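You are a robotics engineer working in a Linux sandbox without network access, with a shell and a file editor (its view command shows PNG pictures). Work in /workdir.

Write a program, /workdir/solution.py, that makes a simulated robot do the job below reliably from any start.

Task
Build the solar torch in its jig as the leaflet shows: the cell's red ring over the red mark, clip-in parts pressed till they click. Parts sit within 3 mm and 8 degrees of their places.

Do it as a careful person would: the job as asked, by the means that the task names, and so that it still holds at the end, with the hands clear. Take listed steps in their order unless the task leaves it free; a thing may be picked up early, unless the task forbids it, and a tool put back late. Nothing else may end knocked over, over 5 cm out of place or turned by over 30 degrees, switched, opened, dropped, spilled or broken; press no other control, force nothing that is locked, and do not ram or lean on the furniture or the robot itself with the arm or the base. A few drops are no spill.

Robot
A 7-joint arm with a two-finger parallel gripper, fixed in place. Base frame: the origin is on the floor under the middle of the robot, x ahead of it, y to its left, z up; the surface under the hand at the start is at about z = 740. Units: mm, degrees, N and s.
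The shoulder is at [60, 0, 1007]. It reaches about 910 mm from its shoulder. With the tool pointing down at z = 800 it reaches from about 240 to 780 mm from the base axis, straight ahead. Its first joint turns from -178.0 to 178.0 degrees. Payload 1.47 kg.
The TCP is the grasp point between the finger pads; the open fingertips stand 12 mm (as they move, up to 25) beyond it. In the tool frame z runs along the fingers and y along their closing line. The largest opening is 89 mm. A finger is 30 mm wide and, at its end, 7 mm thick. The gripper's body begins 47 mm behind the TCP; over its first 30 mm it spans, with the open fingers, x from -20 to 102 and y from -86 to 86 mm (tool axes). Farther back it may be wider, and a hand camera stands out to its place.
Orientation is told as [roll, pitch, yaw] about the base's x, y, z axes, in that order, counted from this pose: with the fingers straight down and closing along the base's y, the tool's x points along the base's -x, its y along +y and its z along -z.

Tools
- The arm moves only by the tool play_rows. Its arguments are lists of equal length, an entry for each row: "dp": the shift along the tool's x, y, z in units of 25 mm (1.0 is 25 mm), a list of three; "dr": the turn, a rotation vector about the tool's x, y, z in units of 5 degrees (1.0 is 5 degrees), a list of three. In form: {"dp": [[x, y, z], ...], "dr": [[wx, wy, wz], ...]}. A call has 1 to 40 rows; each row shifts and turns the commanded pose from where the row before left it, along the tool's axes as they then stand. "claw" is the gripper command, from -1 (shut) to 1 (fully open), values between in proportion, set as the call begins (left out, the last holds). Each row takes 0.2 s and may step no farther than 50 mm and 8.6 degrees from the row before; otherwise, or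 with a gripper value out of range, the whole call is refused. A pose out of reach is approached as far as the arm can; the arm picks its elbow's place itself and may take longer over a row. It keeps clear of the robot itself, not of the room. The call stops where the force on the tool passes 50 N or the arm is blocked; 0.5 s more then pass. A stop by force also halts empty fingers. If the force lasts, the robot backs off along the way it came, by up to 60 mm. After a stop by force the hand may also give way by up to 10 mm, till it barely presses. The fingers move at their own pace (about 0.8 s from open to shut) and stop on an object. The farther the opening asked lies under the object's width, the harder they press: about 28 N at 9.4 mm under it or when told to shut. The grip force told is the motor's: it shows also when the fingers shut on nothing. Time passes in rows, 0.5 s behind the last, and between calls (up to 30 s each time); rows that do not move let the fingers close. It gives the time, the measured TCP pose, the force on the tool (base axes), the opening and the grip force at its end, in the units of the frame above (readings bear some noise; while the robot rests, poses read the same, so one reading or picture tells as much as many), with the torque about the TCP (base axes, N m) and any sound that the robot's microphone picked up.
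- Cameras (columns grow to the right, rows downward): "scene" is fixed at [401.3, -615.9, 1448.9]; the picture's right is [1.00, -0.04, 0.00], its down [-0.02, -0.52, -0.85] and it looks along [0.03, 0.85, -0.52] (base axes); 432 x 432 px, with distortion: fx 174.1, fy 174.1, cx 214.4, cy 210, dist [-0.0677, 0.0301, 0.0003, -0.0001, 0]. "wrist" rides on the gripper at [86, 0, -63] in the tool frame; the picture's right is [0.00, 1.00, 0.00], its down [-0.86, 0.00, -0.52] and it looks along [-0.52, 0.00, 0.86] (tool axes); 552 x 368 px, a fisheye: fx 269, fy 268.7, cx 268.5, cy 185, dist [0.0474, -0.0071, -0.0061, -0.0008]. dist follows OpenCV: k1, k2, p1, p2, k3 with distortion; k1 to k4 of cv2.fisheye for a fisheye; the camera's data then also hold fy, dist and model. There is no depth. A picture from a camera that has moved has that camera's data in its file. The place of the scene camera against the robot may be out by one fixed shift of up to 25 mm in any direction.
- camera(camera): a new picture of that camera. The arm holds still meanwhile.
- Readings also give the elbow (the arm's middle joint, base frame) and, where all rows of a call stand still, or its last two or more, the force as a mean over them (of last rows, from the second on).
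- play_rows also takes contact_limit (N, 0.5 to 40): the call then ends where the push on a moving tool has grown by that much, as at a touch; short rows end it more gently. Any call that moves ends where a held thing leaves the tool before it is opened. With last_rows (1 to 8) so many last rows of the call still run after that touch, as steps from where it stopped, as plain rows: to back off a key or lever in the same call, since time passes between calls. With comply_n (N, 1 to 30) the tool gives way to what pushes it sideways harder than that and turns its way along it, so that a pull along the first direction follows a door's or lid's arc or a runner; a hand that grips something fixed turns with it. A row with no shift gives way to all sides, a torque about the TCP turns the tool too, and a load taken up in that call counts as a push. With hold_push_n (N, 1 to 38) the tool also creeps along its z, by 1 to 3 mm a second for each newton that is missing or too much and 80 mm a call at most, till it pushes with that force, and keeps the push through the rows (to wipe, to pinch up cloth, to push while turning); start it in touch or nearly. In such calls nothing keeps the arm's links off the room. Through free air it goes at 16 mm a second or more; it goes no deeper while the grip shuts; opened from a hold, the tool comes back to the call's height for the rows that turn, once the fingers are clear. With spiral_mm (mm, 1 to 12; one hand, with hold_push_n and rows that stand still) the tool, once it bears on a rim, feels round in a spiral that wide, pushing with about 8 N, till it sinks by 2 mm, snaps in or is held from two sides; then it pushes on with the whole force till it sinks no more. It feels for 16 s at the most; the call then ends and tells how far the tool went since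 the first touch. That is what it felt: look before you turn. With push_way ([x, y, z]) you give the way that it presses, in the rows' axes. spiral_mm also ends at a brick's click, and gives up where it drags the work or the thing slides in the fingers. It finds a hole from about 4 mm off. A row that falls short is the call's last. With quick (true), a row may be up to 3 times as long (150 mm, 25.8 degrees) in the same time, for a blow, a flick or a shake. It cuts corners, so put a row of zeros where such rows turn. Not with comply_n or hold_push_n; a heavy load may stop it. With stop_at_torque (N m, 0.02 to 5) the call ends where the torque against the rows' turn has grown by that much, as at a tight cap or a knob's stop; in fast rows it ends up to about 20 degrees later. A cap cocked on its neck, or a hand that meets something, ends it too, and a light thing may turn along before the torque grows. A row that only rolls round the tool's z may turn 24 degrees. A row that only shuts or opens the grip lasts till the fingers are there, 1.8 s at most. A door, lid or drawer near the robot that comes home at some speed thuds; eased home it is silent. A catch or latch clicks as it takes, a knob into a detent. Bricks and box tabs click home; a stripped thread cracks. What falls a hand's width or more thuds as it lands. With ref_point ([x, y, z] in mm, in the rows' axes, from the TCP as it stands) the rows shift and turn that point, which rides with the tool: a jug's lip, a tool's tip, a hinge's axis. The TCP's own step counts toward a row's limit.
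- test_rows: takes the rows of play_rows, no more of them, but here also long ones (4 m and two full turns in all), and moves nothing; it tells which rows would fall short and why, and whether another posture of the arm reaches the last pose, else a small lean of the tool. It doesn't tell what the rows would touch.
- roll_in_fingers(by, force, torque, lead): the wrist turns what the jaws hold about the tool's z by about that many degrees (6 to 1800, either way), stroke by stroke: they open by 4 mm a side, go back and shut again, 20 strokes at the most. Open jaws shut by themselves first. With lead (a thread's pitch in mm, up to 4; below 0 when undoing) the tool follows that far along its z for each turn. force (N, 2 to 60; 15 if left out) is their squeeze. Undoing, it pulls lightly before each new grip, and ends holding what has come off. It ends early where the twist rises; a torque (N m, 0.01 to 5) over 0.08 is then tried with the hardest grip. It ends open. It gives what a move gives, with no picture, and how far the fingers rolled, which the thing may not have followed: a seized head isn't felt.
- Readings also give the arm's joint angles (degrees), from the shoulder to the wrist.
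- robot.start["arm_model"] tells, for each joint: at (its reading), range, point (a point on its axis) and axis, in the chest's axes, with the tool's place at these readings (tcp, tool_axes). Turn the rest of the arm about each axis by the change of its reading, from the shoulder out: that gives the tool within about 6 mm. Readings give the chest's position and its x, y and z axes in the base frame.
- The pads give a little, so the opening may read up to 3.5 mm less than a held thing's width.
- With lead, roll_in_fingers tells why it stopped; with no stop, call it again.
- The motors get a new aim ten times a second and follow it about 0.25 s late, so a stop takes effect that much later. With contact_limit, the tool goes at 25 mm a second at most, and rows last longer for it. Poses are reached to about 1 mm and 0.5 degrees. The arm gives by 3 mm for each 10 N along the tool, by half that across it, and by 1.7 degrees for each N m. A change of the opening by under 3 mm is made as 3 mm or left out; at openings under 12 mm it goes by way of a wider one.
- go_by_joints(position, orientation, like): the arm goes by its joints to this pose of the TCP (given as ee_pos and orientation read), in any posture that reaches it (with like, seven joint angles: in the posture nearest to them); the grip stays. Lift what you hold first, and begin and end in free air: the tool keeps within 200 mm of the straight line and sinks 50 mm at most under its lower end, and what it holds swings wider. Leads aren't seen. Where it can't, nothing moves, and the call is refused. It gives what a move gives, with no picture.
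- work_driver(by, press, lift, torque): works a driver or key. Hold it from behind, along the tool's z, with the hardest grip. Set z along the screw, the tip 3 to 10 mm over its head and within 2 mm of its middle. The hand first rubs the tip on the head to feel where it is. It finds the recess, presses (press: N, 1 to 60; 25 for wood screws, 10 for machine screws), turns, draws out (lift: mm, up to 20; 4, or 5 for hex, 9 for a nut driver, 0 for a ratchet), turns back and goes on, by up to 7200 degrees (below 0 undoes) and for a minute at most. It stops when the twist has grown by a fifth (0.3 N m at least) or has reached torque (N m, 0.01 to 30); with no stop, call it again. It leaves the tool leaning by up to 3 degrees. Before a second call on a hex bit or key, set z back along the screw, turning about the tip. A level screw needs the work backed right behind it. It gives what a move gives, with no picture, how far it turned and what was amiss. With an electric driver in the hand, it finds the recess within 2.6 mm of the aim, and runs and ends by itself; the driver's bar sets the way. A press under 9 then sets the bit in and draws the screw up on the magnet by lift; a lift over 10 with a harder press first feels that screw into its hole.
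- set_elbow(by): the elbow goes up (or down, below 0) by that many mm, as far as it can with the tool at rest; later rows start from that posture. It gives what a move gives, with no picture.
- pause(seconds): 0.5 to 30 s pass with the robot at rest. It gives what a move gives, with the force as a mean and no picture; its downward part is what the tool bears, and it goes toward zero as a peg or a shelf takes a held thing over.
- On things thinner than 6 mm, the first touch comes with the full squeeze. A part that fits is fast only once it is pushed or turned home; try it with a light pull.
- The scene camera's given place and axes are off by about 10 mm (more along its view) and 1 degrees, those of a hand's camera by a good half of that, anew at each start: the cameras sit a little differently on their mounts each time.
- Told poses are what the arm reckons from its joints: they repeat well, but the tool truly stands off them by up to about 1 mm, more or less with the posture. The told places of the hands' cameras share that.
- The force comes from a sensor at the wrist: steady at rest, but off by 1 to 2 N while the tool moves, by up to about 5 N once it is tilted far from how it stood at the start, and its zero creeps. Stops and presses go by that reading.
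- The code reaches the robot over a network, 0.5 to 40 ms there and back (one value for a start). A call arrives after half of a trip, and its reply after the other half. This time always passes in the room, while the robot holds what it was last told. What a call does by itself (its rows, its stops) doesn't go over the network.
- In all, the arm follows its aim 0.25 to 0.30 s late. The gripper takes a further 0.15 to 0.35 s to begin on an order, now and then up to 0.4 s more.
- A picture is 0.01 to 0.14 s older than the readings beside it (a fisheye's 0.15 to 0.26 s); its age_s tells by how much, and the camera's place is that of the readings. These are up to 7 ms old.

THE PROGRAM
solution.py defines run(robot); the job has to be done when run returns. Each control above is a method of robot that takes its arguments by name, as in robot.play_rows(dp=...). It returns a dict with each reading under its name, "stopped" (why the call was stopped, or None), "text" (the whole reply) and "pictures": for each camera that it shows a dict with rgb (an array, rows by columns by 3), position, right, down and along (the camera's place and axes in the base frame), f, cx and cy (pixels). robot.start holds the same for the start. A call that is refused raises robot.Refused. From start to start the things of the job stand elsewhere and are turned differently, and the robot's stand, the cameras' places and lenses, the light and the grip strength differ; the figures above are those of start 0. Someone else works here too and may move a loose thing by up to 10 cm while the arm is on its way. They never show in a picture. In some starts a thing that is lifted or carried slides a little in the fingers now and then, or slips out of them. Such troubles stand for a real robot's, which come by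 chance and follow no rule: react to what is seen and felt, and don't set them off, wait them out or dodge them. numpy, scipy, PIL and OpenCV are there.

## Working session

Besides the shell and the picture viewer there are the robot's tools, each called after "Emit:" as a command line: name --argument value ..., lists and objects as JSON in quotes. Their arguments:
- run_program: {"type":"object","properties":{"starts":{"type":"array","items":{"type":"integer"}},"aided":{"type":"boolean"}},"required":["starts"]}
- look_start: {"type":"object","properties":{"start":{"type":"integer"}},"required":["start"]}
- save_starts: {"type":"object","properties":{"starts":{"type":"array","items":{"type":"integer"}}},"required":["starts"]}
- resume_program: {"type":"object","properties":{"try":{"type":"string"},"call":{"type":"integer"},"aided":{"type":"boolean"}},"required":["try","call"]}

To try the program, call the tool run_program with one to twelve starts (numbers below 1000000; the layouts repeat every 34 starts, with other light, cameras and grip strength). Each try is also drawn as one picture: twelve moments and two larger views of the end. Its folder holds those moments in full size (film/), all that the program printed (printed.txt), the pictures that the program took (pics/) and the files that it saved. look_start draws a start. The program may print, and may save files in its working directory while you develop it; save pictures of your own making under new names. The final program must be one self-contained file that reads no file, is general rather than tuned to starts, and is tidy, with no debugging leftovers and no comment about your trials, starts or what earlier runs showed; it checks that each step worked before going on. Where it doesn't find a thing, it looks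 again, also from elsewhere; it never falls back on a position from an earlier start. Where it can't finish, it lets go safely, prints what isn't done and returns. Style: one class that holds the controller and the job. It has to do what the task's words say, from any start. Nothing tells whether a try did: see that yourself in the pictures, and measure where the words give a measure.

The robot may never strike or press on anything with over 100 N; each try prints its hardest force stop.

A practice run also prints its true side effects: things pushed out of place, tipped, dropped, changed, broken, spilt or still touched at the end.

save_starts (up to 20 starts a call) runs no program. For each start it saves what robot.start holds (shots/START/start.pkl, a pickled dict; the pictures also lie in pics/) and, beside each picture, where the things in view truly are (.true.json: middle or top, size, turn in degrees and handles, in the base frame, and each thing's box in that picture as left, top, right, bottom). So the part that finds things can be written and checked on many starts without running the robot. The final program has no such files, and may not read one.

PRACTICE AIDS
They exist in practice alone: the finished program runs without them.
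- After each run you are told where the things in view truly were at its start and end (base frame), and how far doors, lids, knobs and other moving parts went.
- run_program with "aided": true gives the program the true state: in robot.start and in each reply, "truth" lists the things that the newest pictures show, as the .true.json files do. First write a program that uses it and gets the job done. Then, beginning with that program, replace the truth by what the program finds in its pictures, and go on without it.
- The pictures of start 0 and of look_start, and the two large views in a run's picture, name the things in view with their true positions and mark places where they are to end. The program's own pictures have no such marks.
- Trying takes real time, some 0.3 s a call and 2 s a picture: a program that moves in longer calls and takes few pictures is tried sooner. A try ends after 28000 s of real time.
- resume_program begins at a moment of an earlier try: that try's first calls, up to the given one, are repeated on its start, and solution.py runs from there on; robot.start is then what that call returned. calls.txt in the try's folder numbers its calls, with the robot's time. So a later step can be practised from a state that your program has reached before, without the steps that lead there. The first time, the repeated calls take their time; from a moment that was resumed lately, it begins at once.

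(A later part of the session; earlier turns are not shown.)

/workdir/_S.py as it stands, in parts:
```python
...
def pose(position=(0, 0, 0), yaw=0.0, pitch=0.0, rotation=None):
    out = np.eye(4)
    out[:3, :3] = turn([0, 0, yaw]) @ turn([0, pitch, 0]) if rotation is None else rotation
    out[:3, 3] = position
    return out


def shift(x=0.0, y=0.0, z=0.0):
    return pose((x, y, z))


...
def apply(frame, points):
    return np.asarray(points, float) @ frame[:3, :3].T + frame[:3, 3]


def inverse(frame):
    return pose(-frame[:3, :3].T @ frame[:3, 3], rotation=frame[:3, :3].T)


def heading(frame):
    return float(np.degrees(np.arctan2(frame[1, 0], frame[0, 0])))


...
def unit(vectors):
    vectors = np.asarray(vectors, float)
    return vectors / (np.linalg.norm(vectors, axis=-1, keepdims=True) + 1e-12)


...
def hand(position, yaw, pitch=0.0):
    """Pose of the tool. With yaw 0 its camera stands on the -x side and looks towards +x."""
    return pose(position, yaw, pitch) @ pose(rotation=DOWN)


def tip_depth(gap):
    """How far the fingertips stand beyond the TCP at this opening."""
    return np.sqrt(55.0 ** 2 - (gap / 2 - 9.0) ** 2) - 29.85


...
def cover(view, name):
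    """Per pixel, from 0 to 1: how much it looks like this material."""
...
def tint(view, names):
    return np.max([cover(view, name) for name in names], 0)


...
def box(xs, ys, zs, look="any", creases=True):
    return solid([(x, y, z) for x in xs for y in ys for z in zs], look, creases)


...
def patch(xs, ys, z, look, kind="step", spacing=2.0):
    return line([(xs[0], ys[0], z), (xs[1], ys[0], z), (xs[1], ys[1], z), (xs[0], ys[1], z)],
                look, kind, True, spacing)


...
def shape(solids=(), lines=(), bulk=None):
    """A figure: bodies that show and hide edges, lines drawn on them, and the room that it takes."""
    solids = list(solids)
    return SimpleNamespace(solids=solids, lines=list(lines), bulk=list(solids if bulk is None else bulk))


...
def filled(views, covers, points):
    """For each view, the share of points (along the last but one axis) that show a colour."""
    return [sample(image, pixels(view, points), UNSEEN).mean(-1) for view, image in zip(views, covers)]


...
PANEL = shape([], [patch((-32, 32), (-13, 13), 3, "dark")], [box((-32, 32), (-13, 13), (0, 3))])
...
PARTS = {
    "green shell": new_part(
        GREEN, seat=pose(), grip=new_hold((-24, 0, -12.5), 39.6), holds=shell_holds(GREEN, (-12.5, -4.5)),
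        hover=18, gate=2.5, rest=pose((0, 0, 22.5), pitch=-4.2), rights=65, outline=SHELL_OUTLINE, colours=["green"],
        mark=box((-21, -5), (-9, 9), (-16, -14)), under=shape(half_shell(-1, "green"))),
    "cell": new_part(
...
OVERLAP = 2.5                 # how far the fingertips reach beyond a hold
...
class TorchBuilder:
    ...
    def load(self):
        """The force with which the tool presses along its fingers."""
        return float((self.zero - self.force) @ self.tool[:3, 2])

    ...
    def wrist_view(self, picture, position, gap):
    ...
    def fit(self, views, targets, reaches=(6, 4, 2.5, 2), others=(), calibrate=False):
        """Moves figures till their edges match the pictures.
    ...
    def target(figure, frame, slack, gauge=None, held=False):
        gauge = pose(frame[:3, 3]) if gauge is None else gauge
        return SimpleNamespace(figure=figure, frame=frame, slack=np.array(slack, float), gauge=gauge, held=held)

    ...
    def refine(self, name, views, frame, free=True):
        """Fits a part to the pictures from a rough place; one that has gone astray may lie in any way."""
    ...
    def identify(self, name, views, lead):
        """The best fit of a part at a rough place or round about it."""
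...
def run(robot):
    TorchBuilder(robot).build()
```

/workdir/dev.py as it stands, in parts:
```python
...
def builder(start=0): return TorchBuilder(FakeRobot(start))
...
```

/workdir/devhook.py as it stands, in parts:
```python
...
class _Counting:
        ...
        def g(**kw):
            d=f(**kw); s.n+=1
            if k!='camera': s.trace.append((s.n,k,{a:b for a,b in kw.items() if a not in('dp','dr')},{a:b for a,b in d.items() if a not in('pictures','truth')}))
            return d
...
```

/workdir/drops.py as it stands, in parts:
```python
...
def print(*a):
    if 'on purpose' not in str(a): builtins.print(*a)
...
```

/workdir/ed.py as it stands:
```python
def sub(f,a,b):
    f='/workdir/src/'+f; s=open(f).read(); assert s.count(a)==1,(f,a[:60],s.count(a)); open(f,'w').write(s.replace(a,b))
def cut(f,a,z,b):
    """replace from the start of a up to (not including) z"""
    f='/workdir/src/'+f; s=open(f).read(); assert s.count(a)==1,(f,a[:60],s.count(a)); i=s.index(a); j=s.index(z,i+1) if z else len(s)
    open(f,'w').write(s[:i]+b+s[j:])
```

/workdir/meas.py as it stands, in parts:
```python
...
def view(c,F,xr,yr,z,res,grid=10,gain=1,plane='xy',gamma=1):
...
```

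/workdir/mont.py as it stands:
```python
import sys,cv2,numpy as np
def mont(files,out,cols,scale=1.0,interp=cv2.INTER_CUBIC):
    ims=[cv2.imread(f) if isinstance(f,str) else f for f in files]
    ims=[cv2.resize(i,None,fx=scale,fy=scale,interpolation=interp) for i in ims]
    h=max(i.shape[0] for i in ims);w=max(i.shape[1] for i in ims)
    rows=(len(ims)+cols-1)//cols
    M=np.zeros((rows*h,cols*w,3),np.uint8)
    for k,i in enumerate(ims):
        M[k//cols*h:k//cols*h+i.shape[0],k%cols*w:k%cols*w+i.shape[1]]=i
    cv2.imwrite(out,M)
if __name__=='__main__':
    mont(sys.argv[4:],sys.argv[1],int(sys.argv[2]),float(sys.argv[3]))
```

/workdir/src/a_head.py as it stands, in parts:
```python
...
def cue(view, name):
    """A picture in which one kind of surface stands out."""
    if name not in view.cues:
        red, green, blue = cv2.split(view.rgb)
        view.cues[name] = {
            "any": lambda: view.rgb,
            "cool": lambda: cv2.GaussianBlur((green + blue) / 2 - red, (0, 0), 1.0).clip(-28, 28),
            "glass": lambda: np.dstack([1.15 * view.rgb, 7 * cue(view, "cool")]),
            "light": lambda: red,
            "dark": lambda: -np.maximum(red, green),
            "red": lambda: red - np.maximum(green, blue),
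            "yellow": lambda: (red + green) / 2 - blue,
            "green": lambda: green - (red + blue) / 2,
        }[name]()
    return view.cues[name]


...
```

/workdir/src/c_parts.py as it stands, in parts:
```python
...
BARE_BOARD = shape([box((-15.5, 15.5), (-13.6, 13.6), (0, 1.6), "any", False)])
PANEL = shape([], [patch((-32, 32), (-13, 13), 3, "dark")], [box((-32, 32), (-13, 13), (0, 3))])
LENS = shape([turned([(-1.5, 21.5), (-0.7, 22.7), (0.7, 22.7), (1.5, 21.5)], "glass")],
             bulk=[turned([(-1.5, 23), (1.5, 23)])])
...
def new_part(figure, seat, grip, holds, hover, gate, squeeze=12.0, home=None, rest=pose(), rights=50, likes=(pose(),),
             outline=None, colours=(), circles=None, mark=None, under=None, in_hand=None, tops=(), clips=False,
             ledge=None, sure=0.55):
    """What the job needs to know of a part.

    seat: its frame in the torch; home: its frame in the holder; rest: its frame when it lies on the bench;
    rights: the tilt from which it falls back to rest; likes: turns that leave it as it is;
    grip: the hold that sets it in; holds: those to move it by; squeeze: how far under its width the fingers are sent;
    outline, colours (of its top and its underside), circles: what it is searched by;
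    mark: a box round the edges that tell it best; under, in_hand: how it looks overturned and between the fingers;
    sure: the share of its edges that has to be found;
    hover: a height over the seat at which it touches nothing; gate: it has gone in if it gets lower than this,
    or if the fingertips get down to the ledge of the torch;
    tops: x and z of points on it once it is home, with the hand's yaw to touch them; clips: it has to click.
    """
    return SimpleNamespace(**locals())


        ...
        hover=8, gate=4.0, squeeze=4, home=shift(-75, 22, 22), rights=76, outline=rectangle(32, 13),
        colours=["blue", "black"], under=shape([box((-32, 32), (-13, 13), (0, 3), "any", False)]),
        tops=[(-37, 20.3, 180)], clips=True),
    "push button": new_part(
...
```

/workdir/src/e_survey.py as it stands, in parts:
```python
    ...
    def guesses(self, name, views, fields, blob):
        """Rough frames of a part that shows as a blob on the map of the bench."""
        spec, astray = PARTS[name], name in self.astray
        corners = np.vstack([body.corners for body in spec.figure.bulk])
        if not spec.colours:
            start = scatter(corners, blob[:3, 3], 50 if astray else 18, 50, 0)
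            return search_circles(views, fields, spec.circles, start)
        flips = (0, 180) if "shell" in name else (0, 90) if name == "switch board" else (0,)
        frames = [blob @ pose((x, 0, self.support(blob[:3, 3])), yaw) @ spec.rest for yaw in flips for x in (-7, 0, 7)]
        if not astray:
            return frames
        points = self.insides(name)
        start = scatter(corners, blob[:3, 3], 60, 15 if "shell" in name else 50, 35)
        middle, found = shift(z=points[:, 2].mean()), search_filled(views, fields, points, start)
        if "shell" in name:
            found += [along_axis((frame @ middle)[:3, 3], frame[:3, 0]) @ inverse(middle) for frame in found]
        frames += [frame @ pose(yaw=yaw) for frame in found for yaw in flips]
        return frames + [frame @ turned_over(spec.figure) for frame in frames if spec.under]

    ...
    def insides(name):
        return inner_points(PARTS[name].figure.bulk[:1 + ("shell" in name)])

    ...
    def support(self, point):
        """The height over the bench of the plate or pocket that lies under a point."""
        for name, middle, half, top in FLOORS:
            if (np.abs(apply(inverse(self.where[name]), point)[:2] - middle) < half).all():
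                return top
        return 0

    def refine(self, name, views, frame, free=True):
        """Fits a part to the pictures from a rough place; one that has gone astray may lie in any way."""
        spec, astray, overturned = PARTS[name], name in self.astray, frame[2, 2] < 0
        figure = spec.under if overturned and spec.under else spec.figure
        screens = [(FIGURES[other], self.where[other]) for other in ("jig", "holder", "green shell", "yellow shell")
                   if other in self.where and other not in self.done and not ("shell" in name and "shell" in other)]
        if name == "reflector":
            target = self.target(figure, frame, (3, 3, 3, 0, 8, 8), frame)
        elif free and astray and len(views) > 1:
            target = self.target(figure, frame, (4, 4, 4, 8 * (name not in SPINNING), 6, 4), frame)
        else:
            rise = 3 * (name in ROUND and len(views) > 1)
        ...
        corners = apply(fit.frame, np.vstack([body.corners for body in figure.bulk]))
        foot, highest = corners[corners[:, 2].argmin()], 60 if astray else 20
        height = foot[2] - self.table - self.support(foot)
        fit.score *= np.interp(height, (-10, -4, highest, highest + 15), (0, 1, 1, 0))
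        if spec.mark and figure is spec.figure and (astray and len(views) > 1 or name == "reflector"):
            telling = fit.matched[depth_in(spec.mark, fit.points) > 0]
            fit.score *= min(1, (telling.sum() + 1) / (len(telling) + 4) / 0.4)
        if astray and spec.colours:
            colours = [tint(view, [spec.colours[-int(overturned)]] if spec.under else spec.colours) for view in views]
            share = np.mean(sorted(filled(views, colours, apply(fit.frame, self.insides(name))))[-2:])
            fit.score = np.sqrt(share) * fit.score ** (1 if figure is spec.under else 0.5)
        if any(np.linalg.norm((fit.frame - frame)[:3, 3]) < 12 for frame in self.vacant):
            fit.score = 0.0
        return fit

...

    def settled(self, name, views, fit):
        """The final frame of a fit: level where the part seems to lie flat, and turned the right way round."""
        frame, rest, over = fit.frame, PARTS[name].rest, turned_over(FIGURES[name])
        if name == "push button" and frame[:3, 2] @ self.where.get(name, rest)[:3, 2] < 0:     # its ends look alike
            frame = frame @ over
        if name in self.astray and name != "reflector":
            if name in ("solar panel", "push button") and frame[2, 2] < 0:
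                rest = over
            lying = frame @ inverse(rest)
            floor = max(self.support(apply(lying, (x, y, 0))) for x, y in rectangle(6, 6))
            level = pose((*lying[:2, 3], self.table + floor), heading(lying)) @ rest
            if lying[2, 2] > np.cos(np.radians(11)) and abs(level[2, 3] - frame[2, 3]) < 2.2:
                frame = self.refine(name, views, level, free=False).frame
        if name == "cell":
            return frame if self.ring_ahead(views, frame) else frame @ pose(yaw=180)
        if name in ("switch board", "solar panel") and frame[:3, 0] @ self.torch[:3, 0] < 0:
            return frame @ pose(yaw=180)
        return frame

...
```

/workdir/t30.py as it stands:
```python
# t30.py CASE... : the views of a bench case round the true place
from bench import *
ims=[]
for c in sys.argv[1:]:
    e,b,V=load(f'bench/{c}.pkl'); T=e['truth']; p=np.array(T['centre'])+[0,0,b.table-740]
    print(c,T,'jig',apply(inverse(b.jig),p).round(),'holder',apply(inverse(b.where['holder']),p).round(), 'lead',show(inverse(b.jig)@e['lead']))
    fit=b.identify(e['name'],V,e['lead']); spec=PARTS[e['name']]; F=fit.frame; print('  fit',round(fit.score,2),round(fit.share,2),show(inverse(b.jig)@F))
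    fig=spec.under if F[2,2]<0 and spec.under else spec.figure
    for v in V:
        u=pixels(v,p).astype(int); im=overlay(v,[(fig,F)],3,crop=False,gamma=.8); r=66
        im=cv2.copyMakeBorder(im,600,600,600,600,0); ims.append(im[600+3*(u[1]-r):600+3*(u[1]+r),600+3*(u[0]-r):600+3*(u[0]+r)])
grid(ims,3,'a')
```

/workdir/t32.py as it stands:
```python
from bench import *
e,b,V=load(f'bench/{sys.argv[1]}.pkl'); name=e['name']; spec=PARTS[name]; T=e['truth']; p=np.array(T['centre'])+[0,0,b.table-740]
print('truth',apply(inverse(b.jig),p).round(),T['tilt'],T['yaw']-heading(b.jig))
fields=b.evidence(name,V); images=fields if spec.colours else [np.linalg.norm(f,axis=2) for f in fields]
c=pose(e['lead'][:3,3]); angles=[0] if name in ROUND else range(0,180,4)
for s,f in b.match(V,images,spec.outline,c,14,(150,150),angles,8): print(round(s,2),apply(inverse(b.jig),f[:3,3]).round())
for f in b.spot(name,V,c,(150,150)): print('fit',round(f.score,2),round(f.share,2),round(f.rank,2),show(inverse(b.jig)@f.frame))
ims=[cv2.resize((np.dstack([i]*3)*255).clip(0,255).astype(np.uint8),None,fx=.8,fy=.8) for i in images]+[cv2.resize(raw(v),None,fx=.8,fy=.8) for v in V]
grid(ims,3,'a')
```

View /workdir/v/a.png

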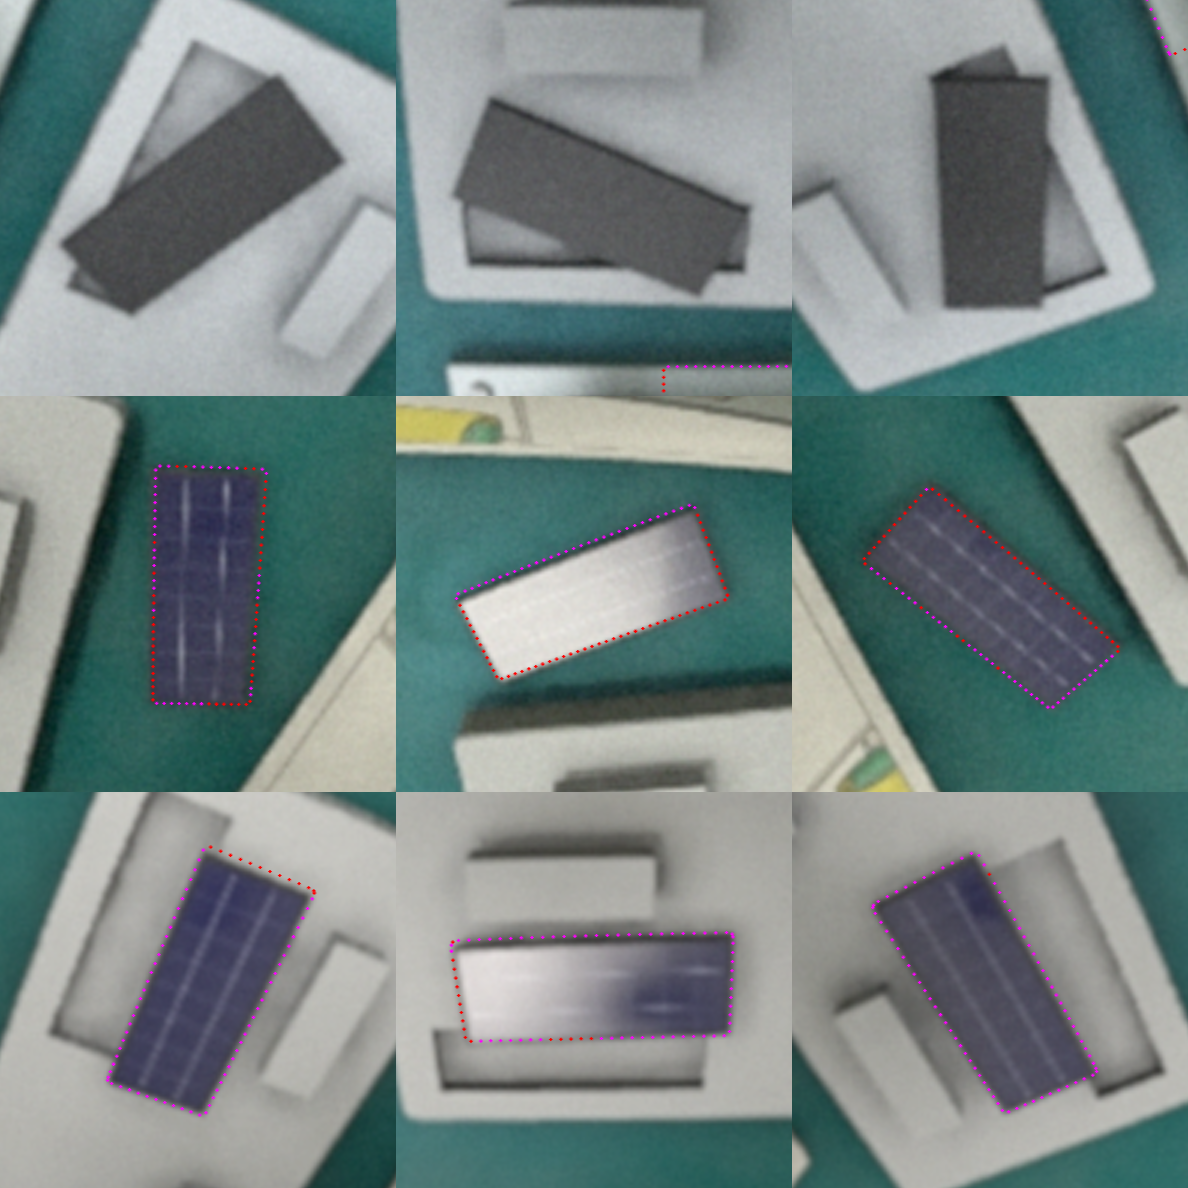

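```bash
cd /workdir && cat > t37.py <<'EOF'
from dev import *
from multiprocessing import Pool
name='solar panel'
M=[PANEL,shape([box((-32, 32), (-13, 13), (0, 3), "any", False)]),shape([box((-32, 32), (-13, 13), (0.8, 3), "any", False)])]
def one(run):
    d=pickle.load(open(run+'/log.pkl','rb')); b=builder(0)
    if 'yellow shell' not in d['marks']: return None
    n,st=d['marks']['yellow shell']; b.__dict__.update(st)
    L=[l for l in d['log'] if l['n']>n]; W=lambda l:b.wrist_view(l['pic'],l['pos'],l['gap'])
    V=[l for l in L if 'view_of' in l['tag']][:1]; o=run[5:]; f0=None
    for m in M:
        PARTS[name].figure=m
        f=b.identify(name,[W(l) for l in V],b.where[name]); f0=f0 or f
        l2=[l for l in L if 'pick' in l['tag']][0]; g=b.refine(name,[W(l2)],f.frame)
        D=inverse(f0.frame)@f.frame
        o+=f" | {f.score:.2f} {D[0,3]:.2f} {D[1,3]:.2f} {heading(D):.1f} last {g.score:.2f} {(inverse(f.frame)@g.frame)[0,3]:.2f}"
    return o
for r in Pool(2,maxtasksperchild=2).map(one,[r for p in ('054','052') for r in sorted(glob.glob(f'runs/{p}*'))],1): print(r)
EOF
python3 t37.py
```

```text
054_start145 | 0.97 0.00 0.00 -0.0 last 0.79 0.39 | 0.95 0.01 0.01 -0.0 last 0.88 -0.05 | 0.95 0.01 0.01 -0.0 last 0.87 0.15
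054_start158 | 1.00 0.00 0.00 0.0 last 0.91 0.65 | 1.00 -0.11 0.00 0.0 last 0.89 0.19 | 1.00 -0.07 0.00 0.0 last 0.89 0.29
054_start162 | 0.89 0.00 0.00 -0.0 last 0.89 0.76 | 0.86 -0.04 -0.00 -0.0 last 0.90 0.12 | 0.85 -0.03 -0.00 -0.0 last 0.90 0.24
054_start163 | 1.00 0.00 0.00 -0.0 last 0.98 0.93 | 0.99 -0.06 0.02 0.0 last 1.00 0.04 | 0.99 -0.04 0.02 0.0 last 1.00 0.24
054_start164 | 0.95 0.00 0.00 0.0 last 0.91 0.80 | 0.90 -0.02 -0.00 -0.0 last 0.94 -0.10 | 0.90 -0.01 -0.00 -0.0 last 0.94 0.07
054_start165 | 0.89 0.00 0.00 0.0 last 0.83 0.52 | 0.80 -0.02 0.01 -0.0 last 0.79 0.35 | 0.81 0.01 0.01 -0.0 last 0.80 0.36
054_start166 | 0.91 0.00 0.00 -0.0 last 0.99 0.66 | 0.88 -0.07 -0.00 0.0 last 0.99 -0.28 | 0.88 -0.04 -0.00 0.0 last 0.99 -0.00
054_start167 | 1.00 0.00 0.00 -0.0 last 0.91 0.90 | 0.99 -0.03 0.02 0.0 last 0.91 0.02 | 0.99 -0.02 0.02 0.0 last 0.91 0.18
054_start168 | 0.77 0.00 0.00 -0.0 last 0.80 0.93 | 0.76 0.13 -0.03 0.0 last 0.77 0.32 | 0.76 0.14 -0.03 0.0 last 0.79 0.51
054_start169 | 0.92 0.00 0.00 0.0 last 0.83 0.23 | 0.87 -0.01 0.00 -0.0 last 0.88 0.05 | 0.87 -0.01 0.00 -0.0 last 0.88 0.08
052_start149 | 0.79 0.00 0.00 0.0 last 0.69 1.01 | 0.78 0.02 -0.00 0.0 last 0.83 0.01 | 0.78 0.02 -0.00 0.0 last 0.82 0.15
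052_start150 | 0.82 0.00 0.00 -0.0 last 0.87 0.88 | 0.81 -0.08 -0.01 -0.0 last 0.86 0.24 | 0.81 -0.06 -0.01 -0.0 last 0.87 0.42
052_start151 | 0.85 0.00 0.00 0.0 last 0.80 0.79 | 0.78 -0.09 -0.01 0.0 last 0.79 0.66 | 0.79 -0.07 -0.01 0.0 last 0.80 0.73
052_start152 | 0.94 0.00 0.00 -0.0 last 0.92 0.24 | 0.92 -0.11 -0.01 -0.0 last 0.90 -0.18 | 0.92 -0.08 -0.00 -0.0 last 0.92 -0.09
052_start153 | 0.86 0.00 0.00 0.0 last 0.81 0.01 | 0.83 -0.02 -0.01 0.0 last 0.84 -0.19 | 0.83 -0.02 -0.01 0.0 last 0.87 -0.11
052_start154 | 0.93 0.00 0.00 0.0 last 0.89 0.46 | 0.85 -0.08 0.01 0.0 last 0.82 0.39 | 0.87 -0.06 0.01 0.0 last 0.86 0.35
052_start155 | 0.91 0.00 0.00 -0.0 last 0.99 0.66 | 0.90 -0.14 0.01 -0.0 last 0.98 -0.10 | 0.90 -0.09 0.01 -0.0 last 0.98 0.14
052_start156 | 0.88 0.00 0.00 0.0 last 0.84 1.07 | 0.84 -0.10 0.00 -0.0 last 0.97 0.07 | 0.84 -0.07 0.00 -0.0 last 0.97 0.25
052_start157 | 0.81 0.00 0.00 -0.0 last 0.93 0.78 | 0.80 -0.04 -0.01 -0.0 last 0.94 0.19 | 0.80 -0.02 -0.01 -0.0 last 0.94 0.29
052_start159 | 1.00 0.00 0.00 0.0 last 0.86 0.24 | 1.00 -0.00 0.01 -0.0 last 0.96 -0.08 | 1.00 -0.00 0.01 -0.0 last 0.96 0.03
052_start160 | 0.83 0.00 0.00 0.0 last 0.89 0.56 | 0.81 -0.03 -0.01 -0.0 last 0.87 -0.11 | 0.81 -0.01 -0.01 -0.0 last 0.88 0.03
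052_start161 | 1.00 0.00 0.00 0.0 last 0.95 0.78 | 0.99 -0.09 0.01 0.0 last 0.89 0.54 | 0.99 -0.05 0.01 0.0 last 0.93 0.51
```

```bash
cd /workdir && cat > t38.py <<'EOF'
from dev import *
from multiprocessing import Pool
name='solar panel'
M=[PANEL,shape([box((-32, 32), (-13, 13), (0, 3), "any", False)])]
def one(run):
    d=pickle.load(open(run+'/log.pkl','rb')); b=builder(0)
    if 'solar panel' not in d['marks']: return None
    n,st=d['marks']['yellow shell']; b.__dict__.update(st)
    L=[l for l in d['log'] if d['marks']['solar panel'][0]>l['n']>n]; W=lambda l:b.wrist_view(l['pic'],l['pos'],l['gap'])
    h=[l for l in L if 'check_held' in l['tag']]; o=run[5:]
    for m in M:
        v=W(h[0]); held=inverse(hand((0,0,2.2+tip_depth(26)-OVERLAP),180)); pivot=shift(z=tip_depth(v.gap)-4)
        fs=[b.fit([v],[b.target(m,shift(z=dz)@held,(1,.5,2.5,.3,.3,.3),pivot,True)]) for dz in (0,3,6)]
        k=max(fs,key=lambda f:f.score-.02*abs((f.frame-held)[2,3])); o+=f" | {(k.frame-held)[0,3]:.1f} {(k.frame-held)[2,3]:.1f} {k.score:.2f}"
    return o+' '+[x for x in d['notes'] if 'held solar' in x][0]
for r in Pool(2,maxtasksperchild=2).map(one,[r for p in ('054','052') for r in sorted(glob.glob(f'runs/{p}*'))],1): print(r)
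EOF
python3 t38.py
```

```text
054_start145 | 0.7 1.0 0.67 | -0.6 0.4 0.80 332 held solar panel 1.0 0.0 0.6
054_start158 | 0.5 -0.4 0.83 | -0.3 -0.1 0.61 320 held solar panel 1.3 0.0 0.7
054_start162 | 0.7 0.6 0.73 | -0.9 0.7 0.94 320 held solar panel 0.7 0.0 0.67
054_start163 | 0.5 1.3 0.69 | -0.6 0.5 0.96 281 held solar panel 1.2 0.0 0.69
054_start164 | 0.5 0.1 0.75 | -0.8 0.5 0.89 441 held solar panel 0.1 0.1 0.77
054_start165 | 0.5 0.7 0.78 | -0.7 1.4 0.57 270 held solar panel 0.1 0.1 0.76
054_start166 | 0.3 0.5 0.72 | -0.5 0.1 0.71 273 held solar panel 0.8 0.0 0.7
054_start167 | 0.5 1.8 0.68 | -0.3 0.3 0.86 303 held solar panel 1.5 0.0 0.7
054_start168 | 0.7 0.9 0.74 | -0.7 1.0 0.71 270 held solar panel 0.7 0.1 0.66
054_start169 | 0.7 0.9 0.62 | -0.4 0.4 0.79 307 held solar panel 1.0 0.0 0.62
052_start149 | 0.5 1.3 0.60 | -0.7 0.6 0.69 342 held solar panel 1.0 0.0 0.6
052_start150 | 0.0 0.8 0.30 | -0.0 -0.6 0.31 379 held solar panel 0.6 0.0 0.7
052_start151 | -0.3 1.9 0.64 | -0.9 0.3 0.62 249 held solar panel 2.1 0.0 0.65
052_start152 | 0.4 -0.1 0.93 | -0.5 0.2 0.69 443 held solar panel -0.1 0.1 0.87
052_start153 | 0.6 0.7 0.58 | -0.8 0.8 0.69 252 held solar panel 0.2 0.0 0.65
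052_start154 | 0.3 1.1 0.65 | -0.8 -0.1 0.84 302 held solar panel 1.8 0.0 0.67
052_start155 | 0.3 -0.1 0.87 | -0.4 0.2 0.64 270 held solar panel 1.4 0.0 0.66
052_start156 | 0.7 1.0 0.68 | -0.5 0.1 0.95 276 held solar panel 0.6 0.0 0.68
052_start157 | 0.6 0.6 0.68 | -0.9 0.5 0.86 302 held solar panel 1.1 0.0 0.68
052_start159 | 0.3 0.4 0.69 | -0.1 0.4 0.98 289 held solar panel 0.1 0.1 0.94
052_start160 | 0.4 0.2 0.69 | -0.7 0.0 0.69 308 held solar panel 1.0 0.0 0.69
052_start161 | 0.3 0.5 0.65 | -0.2 0.8 0.47 260 held solar panel 0.3 0.0 0.55
```

```bash
cd /workdir && cat > /tmp/e1.py <<'EOF'
from ed import *
sub('c_parts.py','''PANEL = shape([], [patch((-32, 32), (-13, 13), 3, "dark")], [box((-32, 32), (-13, 13), (0, 3))])''','''PANEL = shape([box((-32, 32), (-13, 13), (0, 3), "any", False)])''')
sub('c_parts.py','''        colours=["blue", "black"], under=shape([box((-32, 32), (-13, 13), (0, 3), "any", False)]),
        tops=[(-37, 20.3, 180)], clips=True),''','''        colours=["blue", "black"], tops=[(-37, 20.3, 180)], clips=True),''')
sub('c_parts.py','outline, colours (of its top and its underside), circles','outline, colours, circles')
sub('e_survey.py','''            colours = [tint(view, [spec.colours[-int(overturned)]] if spec.under else spec.colours) for view in views]
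''','''            colours = [tint(view, spec.colours) for view in views]
''')
sub('e_survey.py','''fit.score ** (1 if figure is spec.under else 0.5)''','''fit.score ** (1 if figure in (spec.under, PANEL) else 0.5)''')
sub('e_survey.py','''        spec, astray, overturned = PARTS[name], name in self.astray, frame[2, 2] < 0
        figure = spec.under if overturned and spec.under else spec.figure''','''        spec, astray = PARTS[name], name in self.astray
        figure = spec.under if frame[2, 2] < 0 and spec.under else spec.figure''')
sub('e_survey.py','''    def settled(self, name, views, fit):''','''    def blue_above(self, views, frame):
        """Whether a panel's blue face, and not its black back, lies on the side to which the z of its frame points."""
        blue = [2 * cover(view, "blue") - tint(view, ["blue", "black"]) for view in views]
        facing = [unit(view.pose[:3, 3] - frame[:3, 3]) @ frame[:3, 2] for view in views]
        return np.dot(facing, filled(views, blue, apply(frame, self.insides("solar panel")))) > 0

    def settled(self, name, views, fit):''')
sub('e_survey.py','''            frame = frame @ over
''','''            frame = frame @ over
        if name == "solar panel" and name in self.astray and not self.blue_above(views, frame):
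            frame = frame @ over
''')
EOF
PYTHONPATH=. python3 /tmp/e1.py; sed -i 's/(1 if figure in (spec.under, PANEL) else 0.5)/(1 if figure is spec.under or figure is PANEL else 0.5)/' src/e_survey.py; python3 bench.py solar -v | grep -v ' none '
```

```text
solar_033_28_493 led s0.71 e1.2 tilt 0/0 at [-65 123  16] far 57
solar_033_28_499 ok s0.62 e0.7 tilt 0/0 at [-64 123  16] far 1
solar_037_35_434 ok s0.73 e0.6 tilt 0/0 at [-77 100  16] far 20
solar_037_35_464 led s0.87 e2.6 tilt 0/0 at [-78 102  16] far 107
solar_037_35_562 led s0.64 e0.6 tilt 0/0 at [-77 100  16] far 37
solar_037_37_847 led s0.90 e0.9 tilt 2/0 at [-60 132  23] far 46
solar_037_37_853 ok s0.85 e1.3 tilt 1/0 at [-60 132  23] far 1
solar_037_45_481 led s0.55 e1.3 tilt 180/180 at [-50 208   2] far 86
solar_037_45_499 misled s0.40 e151.4 tilt 62/180 at [53 99 25] far 210
solar_049_52_377 ok s0.83 e1.3 tilt 1/1 at [-37   3  61] far 2
solar_049_52_398 ok s0.89 e0.3 tilt 8/5 at [-37   3  60] far 1
solar_049_52_426 ok s0.89 e0.6 tilt 2/0 at [-37   0  60] far 4
solar_051_137_322 poor s0.55 e3.1 tilt 2/24 at [-48  45   5] far 23
solar_051_137_363 poor s0.53 e0.5 tilt 15/0 at [   0 -112    2] far 0
solar_052_150_310 ASTRAY s0.53 e44.2 tilt 84/0 at [-25  17  19] far 4
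solar_052_154_283 ok s0.81 e0.6 tilt 4/0 at [-67 139  24] far 1
solar_055_170_674 led s0.99 e1.6 tilt 2/0 at [-54 119  15] far 72
solar_055_170_680 ok s0.92 e1.4 tilt 1/0 at [-54 120  15] far 1
solar_055_170_706 WRONG s0.59 e4.1 tilt 23/0 at [-55 114  12] far 6
solar_055_170_747 ASTRAY s0.54 e103.1 tilt 174/0 at [-26 -28   7] far 1
solar_055_173_1002 led s0.72 e0.6 tilt 0/0 at [-60  81  16] far 57
solar_055_173_1040 ok s0.84 e1.9 tilt 4/0 at [-58  86  14] far 4
solar_055_173_913 led s0.92 e0.6 tilt 180/180 at [-63  92  16] far 30
solar_055_173_925 led s0.89 e0.9 tilt 180/180 at [-63  91  16] far 71
solar_055_173_931 led s0.96 e1.4 tilt 180/180 at [-62  91  16] far 113
solar_055_173_937 FALSE s0.58 e147.6 tilt 78/180 at [80 58 19] far 146
solar_055_173_951 ASTRAY s0.59 e80.1 tilt 180/180 at [-16  28  10] far 15
solar_055_173_984 ok s0.72 e0.8 tilt 0/0 at [-60  82  16] far 16
solar_055_176_927 led s0.97 e0.9 tilt 0/0 at [-70 142  16] far 58
solar_055_176_933 ok s0.93 e0.9 tilt 0/0 at [-70 142  16] far 1
solar_055_179_769 misled s0.47 e168.8 tilt 178/0 at [-32  20  13] far 51
solar_055_179_775 misled s0.40 e220.6 tilt 174/0 at [75 26  7] far 170
solar_055_179_793 led s0.48 e1.2 tilt 180/0 at [-84 181   2] far 31
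solar_055_179_799 LOW s0.53 e0.8 tilt 0/0 at [-84 180   2] far 1
solar_055_179_817 misled s0.57 e165.7 tilt 178/0 at [ 75 133  12] far 158
solar_055_179_823 misled s0.45 e173.4 tilt 180/0 at [-29  16  10] far 207
solar_055_179_847 misled s0.50 e175.4 tilt 66/0 at [47 64 19] far 185
solar_055_179_853 misled s0.50 e172.4 tilt 180/0 at [-23  19  10] far 169
solar_055_182_693 led s0.99 e0.8 tilt 180/0 at [-68 135  16] far 66
solar_055_182_699 ok s0.88 e1.0 tilt 0/0 at [-68 136  16] far 2
solar_055_182_742 led s0.64 e0.7 tilt 180/180 at [  28 -111    2] far 27
solar_055_182_748 ok s0.68 e0.8 tilt 180/180 at [  28 -111    2] far 1
solar_055_185_1071 led s0.61 e1.4 tilt 13/0 at [-52  95   2] far 46
solar_055_185_1077 WRONG s0.55 e1.2 tilt 14/0 at [-52  94   2] far 0
solar_055_185_1127 WRONG s0.61 e0.8 tilt 15/0 at [-52  95   2] far 1
solar panel {'led': 15, 'ok': 13, 'none': 4, 'misled': 7, 'poor': 2, 'ASTRAY': 3, 'WRONG': 3, 'FALSE': 1, 'LOW': 1} ok scores [0.62 0.68 0.72 0.84] 4.9s
```

```bash
cd /workdir && cat > /tmp/e1.py <<'EOF'
from ed import *
sub('c_parts.py','''(0, 3), "any", False)])
LENS''','''(0, 3), "tinted", False)])
LENS''')
sub('c_parts.py','''21.5)], "glass")]''','''21.5)], "tinted")]''')
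sub('a_head.py','"glass": lambda','"tinted": lambda')
sub('e_survey.py','''            fit.score = np.sqrt(share) * fit.score ** (1 if figure is spec.under or figure is PANEL else 0.5)''',
'''            fit.score = (share * fit.score) ** (0.5 if figure is spec.figure and figure is not PANEL else 0.85)''')
EOF
PYTHONPATH=. python3 /tmp/e1.py; python3 bench.py solar -v | grep -v ' none ';python3 t32.py solar_055_173_951
```

```text
solar_033_28_493 led s0.85 e4.3 tilt 9/0 at [-65 122  12] far 57
solar_033_28_499 ok s0.87 e0.7 tilt 0/0 at [-64 123  16] far 1
solar_037_35_434 ok s0.95 e0.6 tilt 0/0 at [-77 100  16] far 20
solar_037_35_464 led s0.86 e0.7 tilt 0/0 at [-77  99  16] far 107
solar_037_35_562 led s0.92 e0.6 tilt 0/0 at [-77 100  16] far 37
solar_037_37_847 led s0.90 e0.9 tilt 2/0 at [-60 132  24] far 46
solar_037_37_853 ok s0.87 e1.5 tilt 3/0 at [-60 132  23] far 1
solar_037_45_481 led s0.73 e1.3 tilt 180/180 at [-49 208   2] far 86
solar_037_45_499 misled s0.43 e145.4 tilt 61/180 at [40 96 26] far 210
solar_049_52_377 ok s0.72 e2.7 tilt 8/1 at [-37   3  63] far 2
solar_049_52_398 WRONG s0.64 e3.1 tilt 8/5 at [-37   3  63] far 1
solar_049_52_426 WRONG s0.64 e2.3 tilt 178/0 at [-36   0  62] far 4
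solar_051_137_322 ok s0.92 e0.6 tilt 26/24 at [-48  46   7] far 23
solar_051_137_363 ok s0.82 e0.9 tilt 0/0 at [  -1 -112    2] far 0
solar_052_150_310 WRONG s0.62 e46.4 tilt 72/0 at [-24  18  17] far 4
solar_052_154_283 ok s0.84 e0.6 tilt 6/0 at [-67 139  24] far 1
solar_055_170_674 led s0.98 e1.7 tilt 3/0 at [-54 119  15] far 72
solar_055_170_680 ok s0.90 e1.2 tilt 5/0 at [-54 120  15] far 1
solar_055_170_706 WRONG s0.82 e3.5 tilt 16/0 at [-55 115  13] far 6
solar_055_170_747 ok s0.85 e1.0 tilt 0/0 at [ -85 -112    2] far 1
solar_055_173_1002 led s0.80 e0.6 tilt 0/0 at [-60  81  16] far 57
solar_055_173_1040 ok s0.86 e0.9 tilt 0/0 at [-58  87  16] far 4
solar_055_173_913 led s0.93 e0.6 tilt 180/180 at [-63  92  16] far 30
solar_055_173_925 misled s0.76 e114.3 tilt 112/180 at [37 47 45] far 71
solar_055_173_931 led s0.97 e1.4 tilt 180/180 at [-62  91  16] far 113
solar_055_173_937 FALSE s0.68 e147.4 tilt 78/180 at [80 58 19] far 146
solar_055_173_951 ASTRAY s0.51 e76.3 tilt 176/180 at [-25  27   4] far 15
solar_055_173_984 ok s0.79 e0.9 tilt 0/0 at [-60  82  16] far 16
solar_055_176_927 led s0.95 e0.9 tilt 0/0 at [-70 142  16] far 58
solar_055_176_933 ok s0.93 e0.9 tilt 0/0 at [-70 142  16] far 1
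solar_055_179_769 led s0.98 e0.5 tilt 180/0 at [-84 180   2] far 51
solar_055_179_793 led s0.94 e0.5 tilt 180/0 at [-83 180   2] far 31
solar_055_179_799 ok s0.87 e0.6 tilt 0/0 at [-84 180   2] far 1
solar_055_179_817 misled s0.42 e165.6 tilt 178/0 at [ 75 133  12] far 158
solar_055_179_823 led s0.49 e19.4 tilt 33/0 at [-79 168  15] far 207
solar_055_179_847 misled s0.59 e180.7 tilt 66/0 at [55 65 19] far 185
solar_055_179_853 misled s0.65 e29.2 tilt 37/0 at [-64 173  22] far 169
solar_055_182_693 led s0.98 e0.8 tilt 180/0 at [-68 135  16] far 66
solar_055_182_699 WRONG s0.89 e1.0 tilt 180/0 at [-68 136  16] far 2
solar_055_182_742 led s0.80 e1.3 tilt 180/180 at [  28 -111    2] far 27
solar_055_182_748 ok s0.67 e1.7 tilt 180/180 at [  29 -112    2] far 1
solar_055_185_1071 led s0.88 e1.0 tilt 0/0 at [-51  95   2] far 46
solar_055_185_1077 ok s0.89 e0.9 tilt 0/0 at [-51  95   2] far 0
solar_055_185_1127 ok s0.86 e1.5 tilt 0/0 at [-53  95   2] far 1
solar panel {'led': 16, 'ok': 16, 'none': 5, 'misled': 5, 'WRONG': 5, 'FALSE': 1, 'ASTRAY': 1} ok scores [0.67 0.72 0.79 0.87] 5.6s
truth [-63.  92.  15.] 180 334.9070758558041
0.66 [-62.  92.   0.]
0.35 [72. 27.  0.]
0.3 [-22.  23.   0.]
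0.25 [28. 29.  0.]
0.16 [-66.  20.   0.]
0.16 [-102.  112.    0.]
0.1 [-22.  71.   0.]
0.04 [ 82. 113.   0.]
fit 0.51 0.78 0.38 [-25.08  26.88   2.24] yaw -179.94 pitch -2.00 roll 3.01
fit 0.43 0.63 0.3 [43.12 27.47  9.6 ] yaw -179.48 pitch 2.99 roll 7.49
fit 0.29 0.31 0.26 [-58.41 100.08  18.32] yaw 155.63 pitch -1.86 roll -104.83
fit 0.26 0.46 0.17 [-55.3   18.52   8.96] yaw -175.62 pitch 5.53 roll -5.28
```

View /workdir/v/a.png

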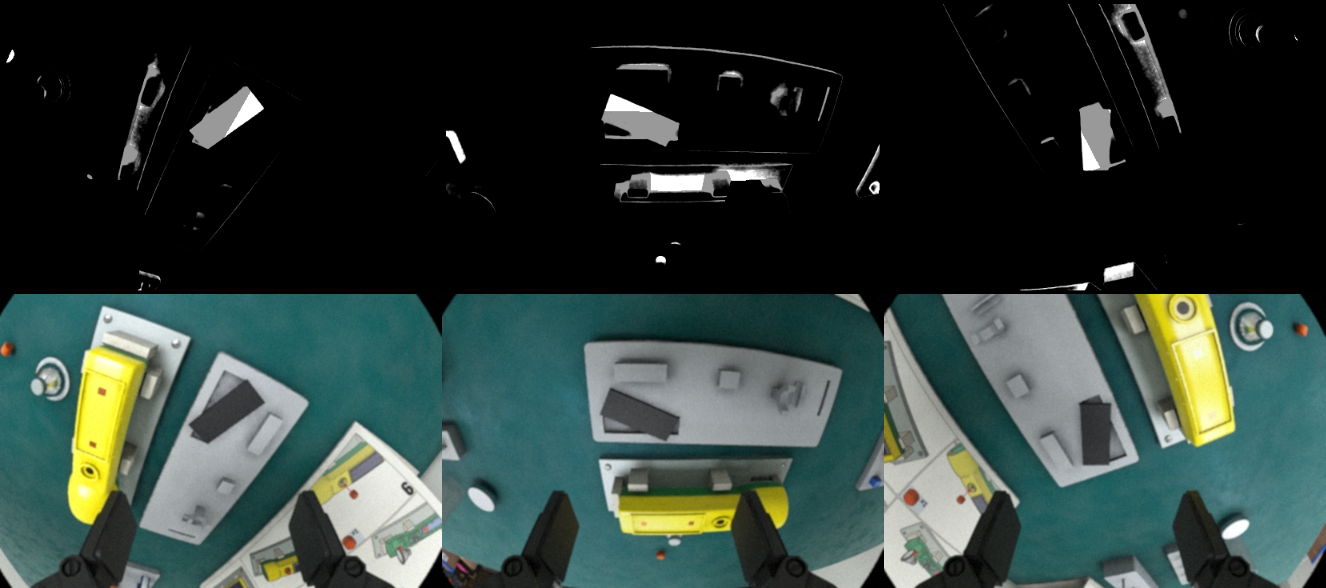

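```bash
cd /workdir && cat > /tmp/e1.py <<'EOF'
from ed import *
sub('c_parts.py','''(0, 3), "tinted", False)])
LENS''','''(0, 3), "vivid", False)])
LENS''')
sub('c_parts.py','''21.5)], "tinted")]''','''21.5)], "glass")]''')
sub('a_head.py','"tinted": lambda','"vivid": lambda: 2 * view.rgb - view.rgb.mean(2, keepdims=True),\n            "glass": lambda')
sub('e_survey.py','''        frames = [blob @ pose((x, 0, self.support(blob[:3, 3])), yaw) @ spec.rest for yaw in flips for x in (-7, 0, 7)]
''','''        floors = {self.support(apply(blob, (x, y, 0))) for x, y in [(0, 0)] + spec.outline * astray}
        frames = [blob @ pose((x, 0, z), yaw) @ spec.rest for x, z, yaw in product((-7, 0, 7), floors, flips)]
''')
EOF
PYTHONPATH=. python3 /tmp/e1.py; python3 bench.py solar ; python3 t30.py solar_052_150_310 solar_055_170_706 solar_055_173_937
```

```text
solar_049_52_377 WRONG s0.85 e2.3 tilt 174/1 at [-37   3  62] far 2
solar_052_150_310 WRONG s0.55 e43.1 tilt 72/0 at [-24  15  19] far 4
solar_055_182_699 WRONG s0.89 e1.0 tilt 180/0 at [-68 136  16] far 2
solar panel {'led': 18, 'ok': 19, 'none': 6, 'WRONG': 3, 'misled': 3} ok scores [0.79 0.81 0.82 0.87] 6.5s
solar_052_150_310 {'name': 'narrow solar panel', 'centre': [162.0, -512.0, 800.0], 'size': [64.0, 26.0, 3.0], 'yaw': -178.0, 'tilt': 0, 'foot_top_z': [799.0, 802.0]} jig [-34.   5.  60.] holder [ -36. -146.   60.] lead [-36.01   1.45   0.  ] yaw 179.75 pitch -0.00 roll 0.00
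  fit 0.55 0.67 [-24.49  16.3   18.85] yaw 0.41 pitch -0.53 roll 72.00
solar_055_170_706 {'name': 'narrow solar panel', 'centre': [721.0, 33.0, 756.0], 'size': [64.0, 26.0, 3.0], 'yaw': -93.0, 'tilt': 0, 'foot_top_z': [754.0, 757.0]} jig [-56. 115.  16.] holder [-63. -33.  16.] lead [-53.8 119.9  12.5] yaw -4.20 pitch -0.40 roll -3.00
  fit 0.79 0.76 [-54.74 114.59  12.2 ] yaw 178.17 pitch 1.90 roll 10.81
solar_055_173_937 {'name': 'narrow solar panel', 'centre': [241.0, -599.0, 755.0], 'size': [64.0, 26.0, 3.0], 'yaw': 155.0, 'tilt': 180, 'foot_top_z': [754.0, 757.0]} jig [-63.  92.  15.] holder [-76. -17.  15.] lead [78.8 56.6 20.3] yaw -0.80 pitch 1.50 roll 108.00
  fit 0.91 0.91 [-62.64  91.74  12.71] yaw -25.11 pitch 0.66 roll -0.39
```

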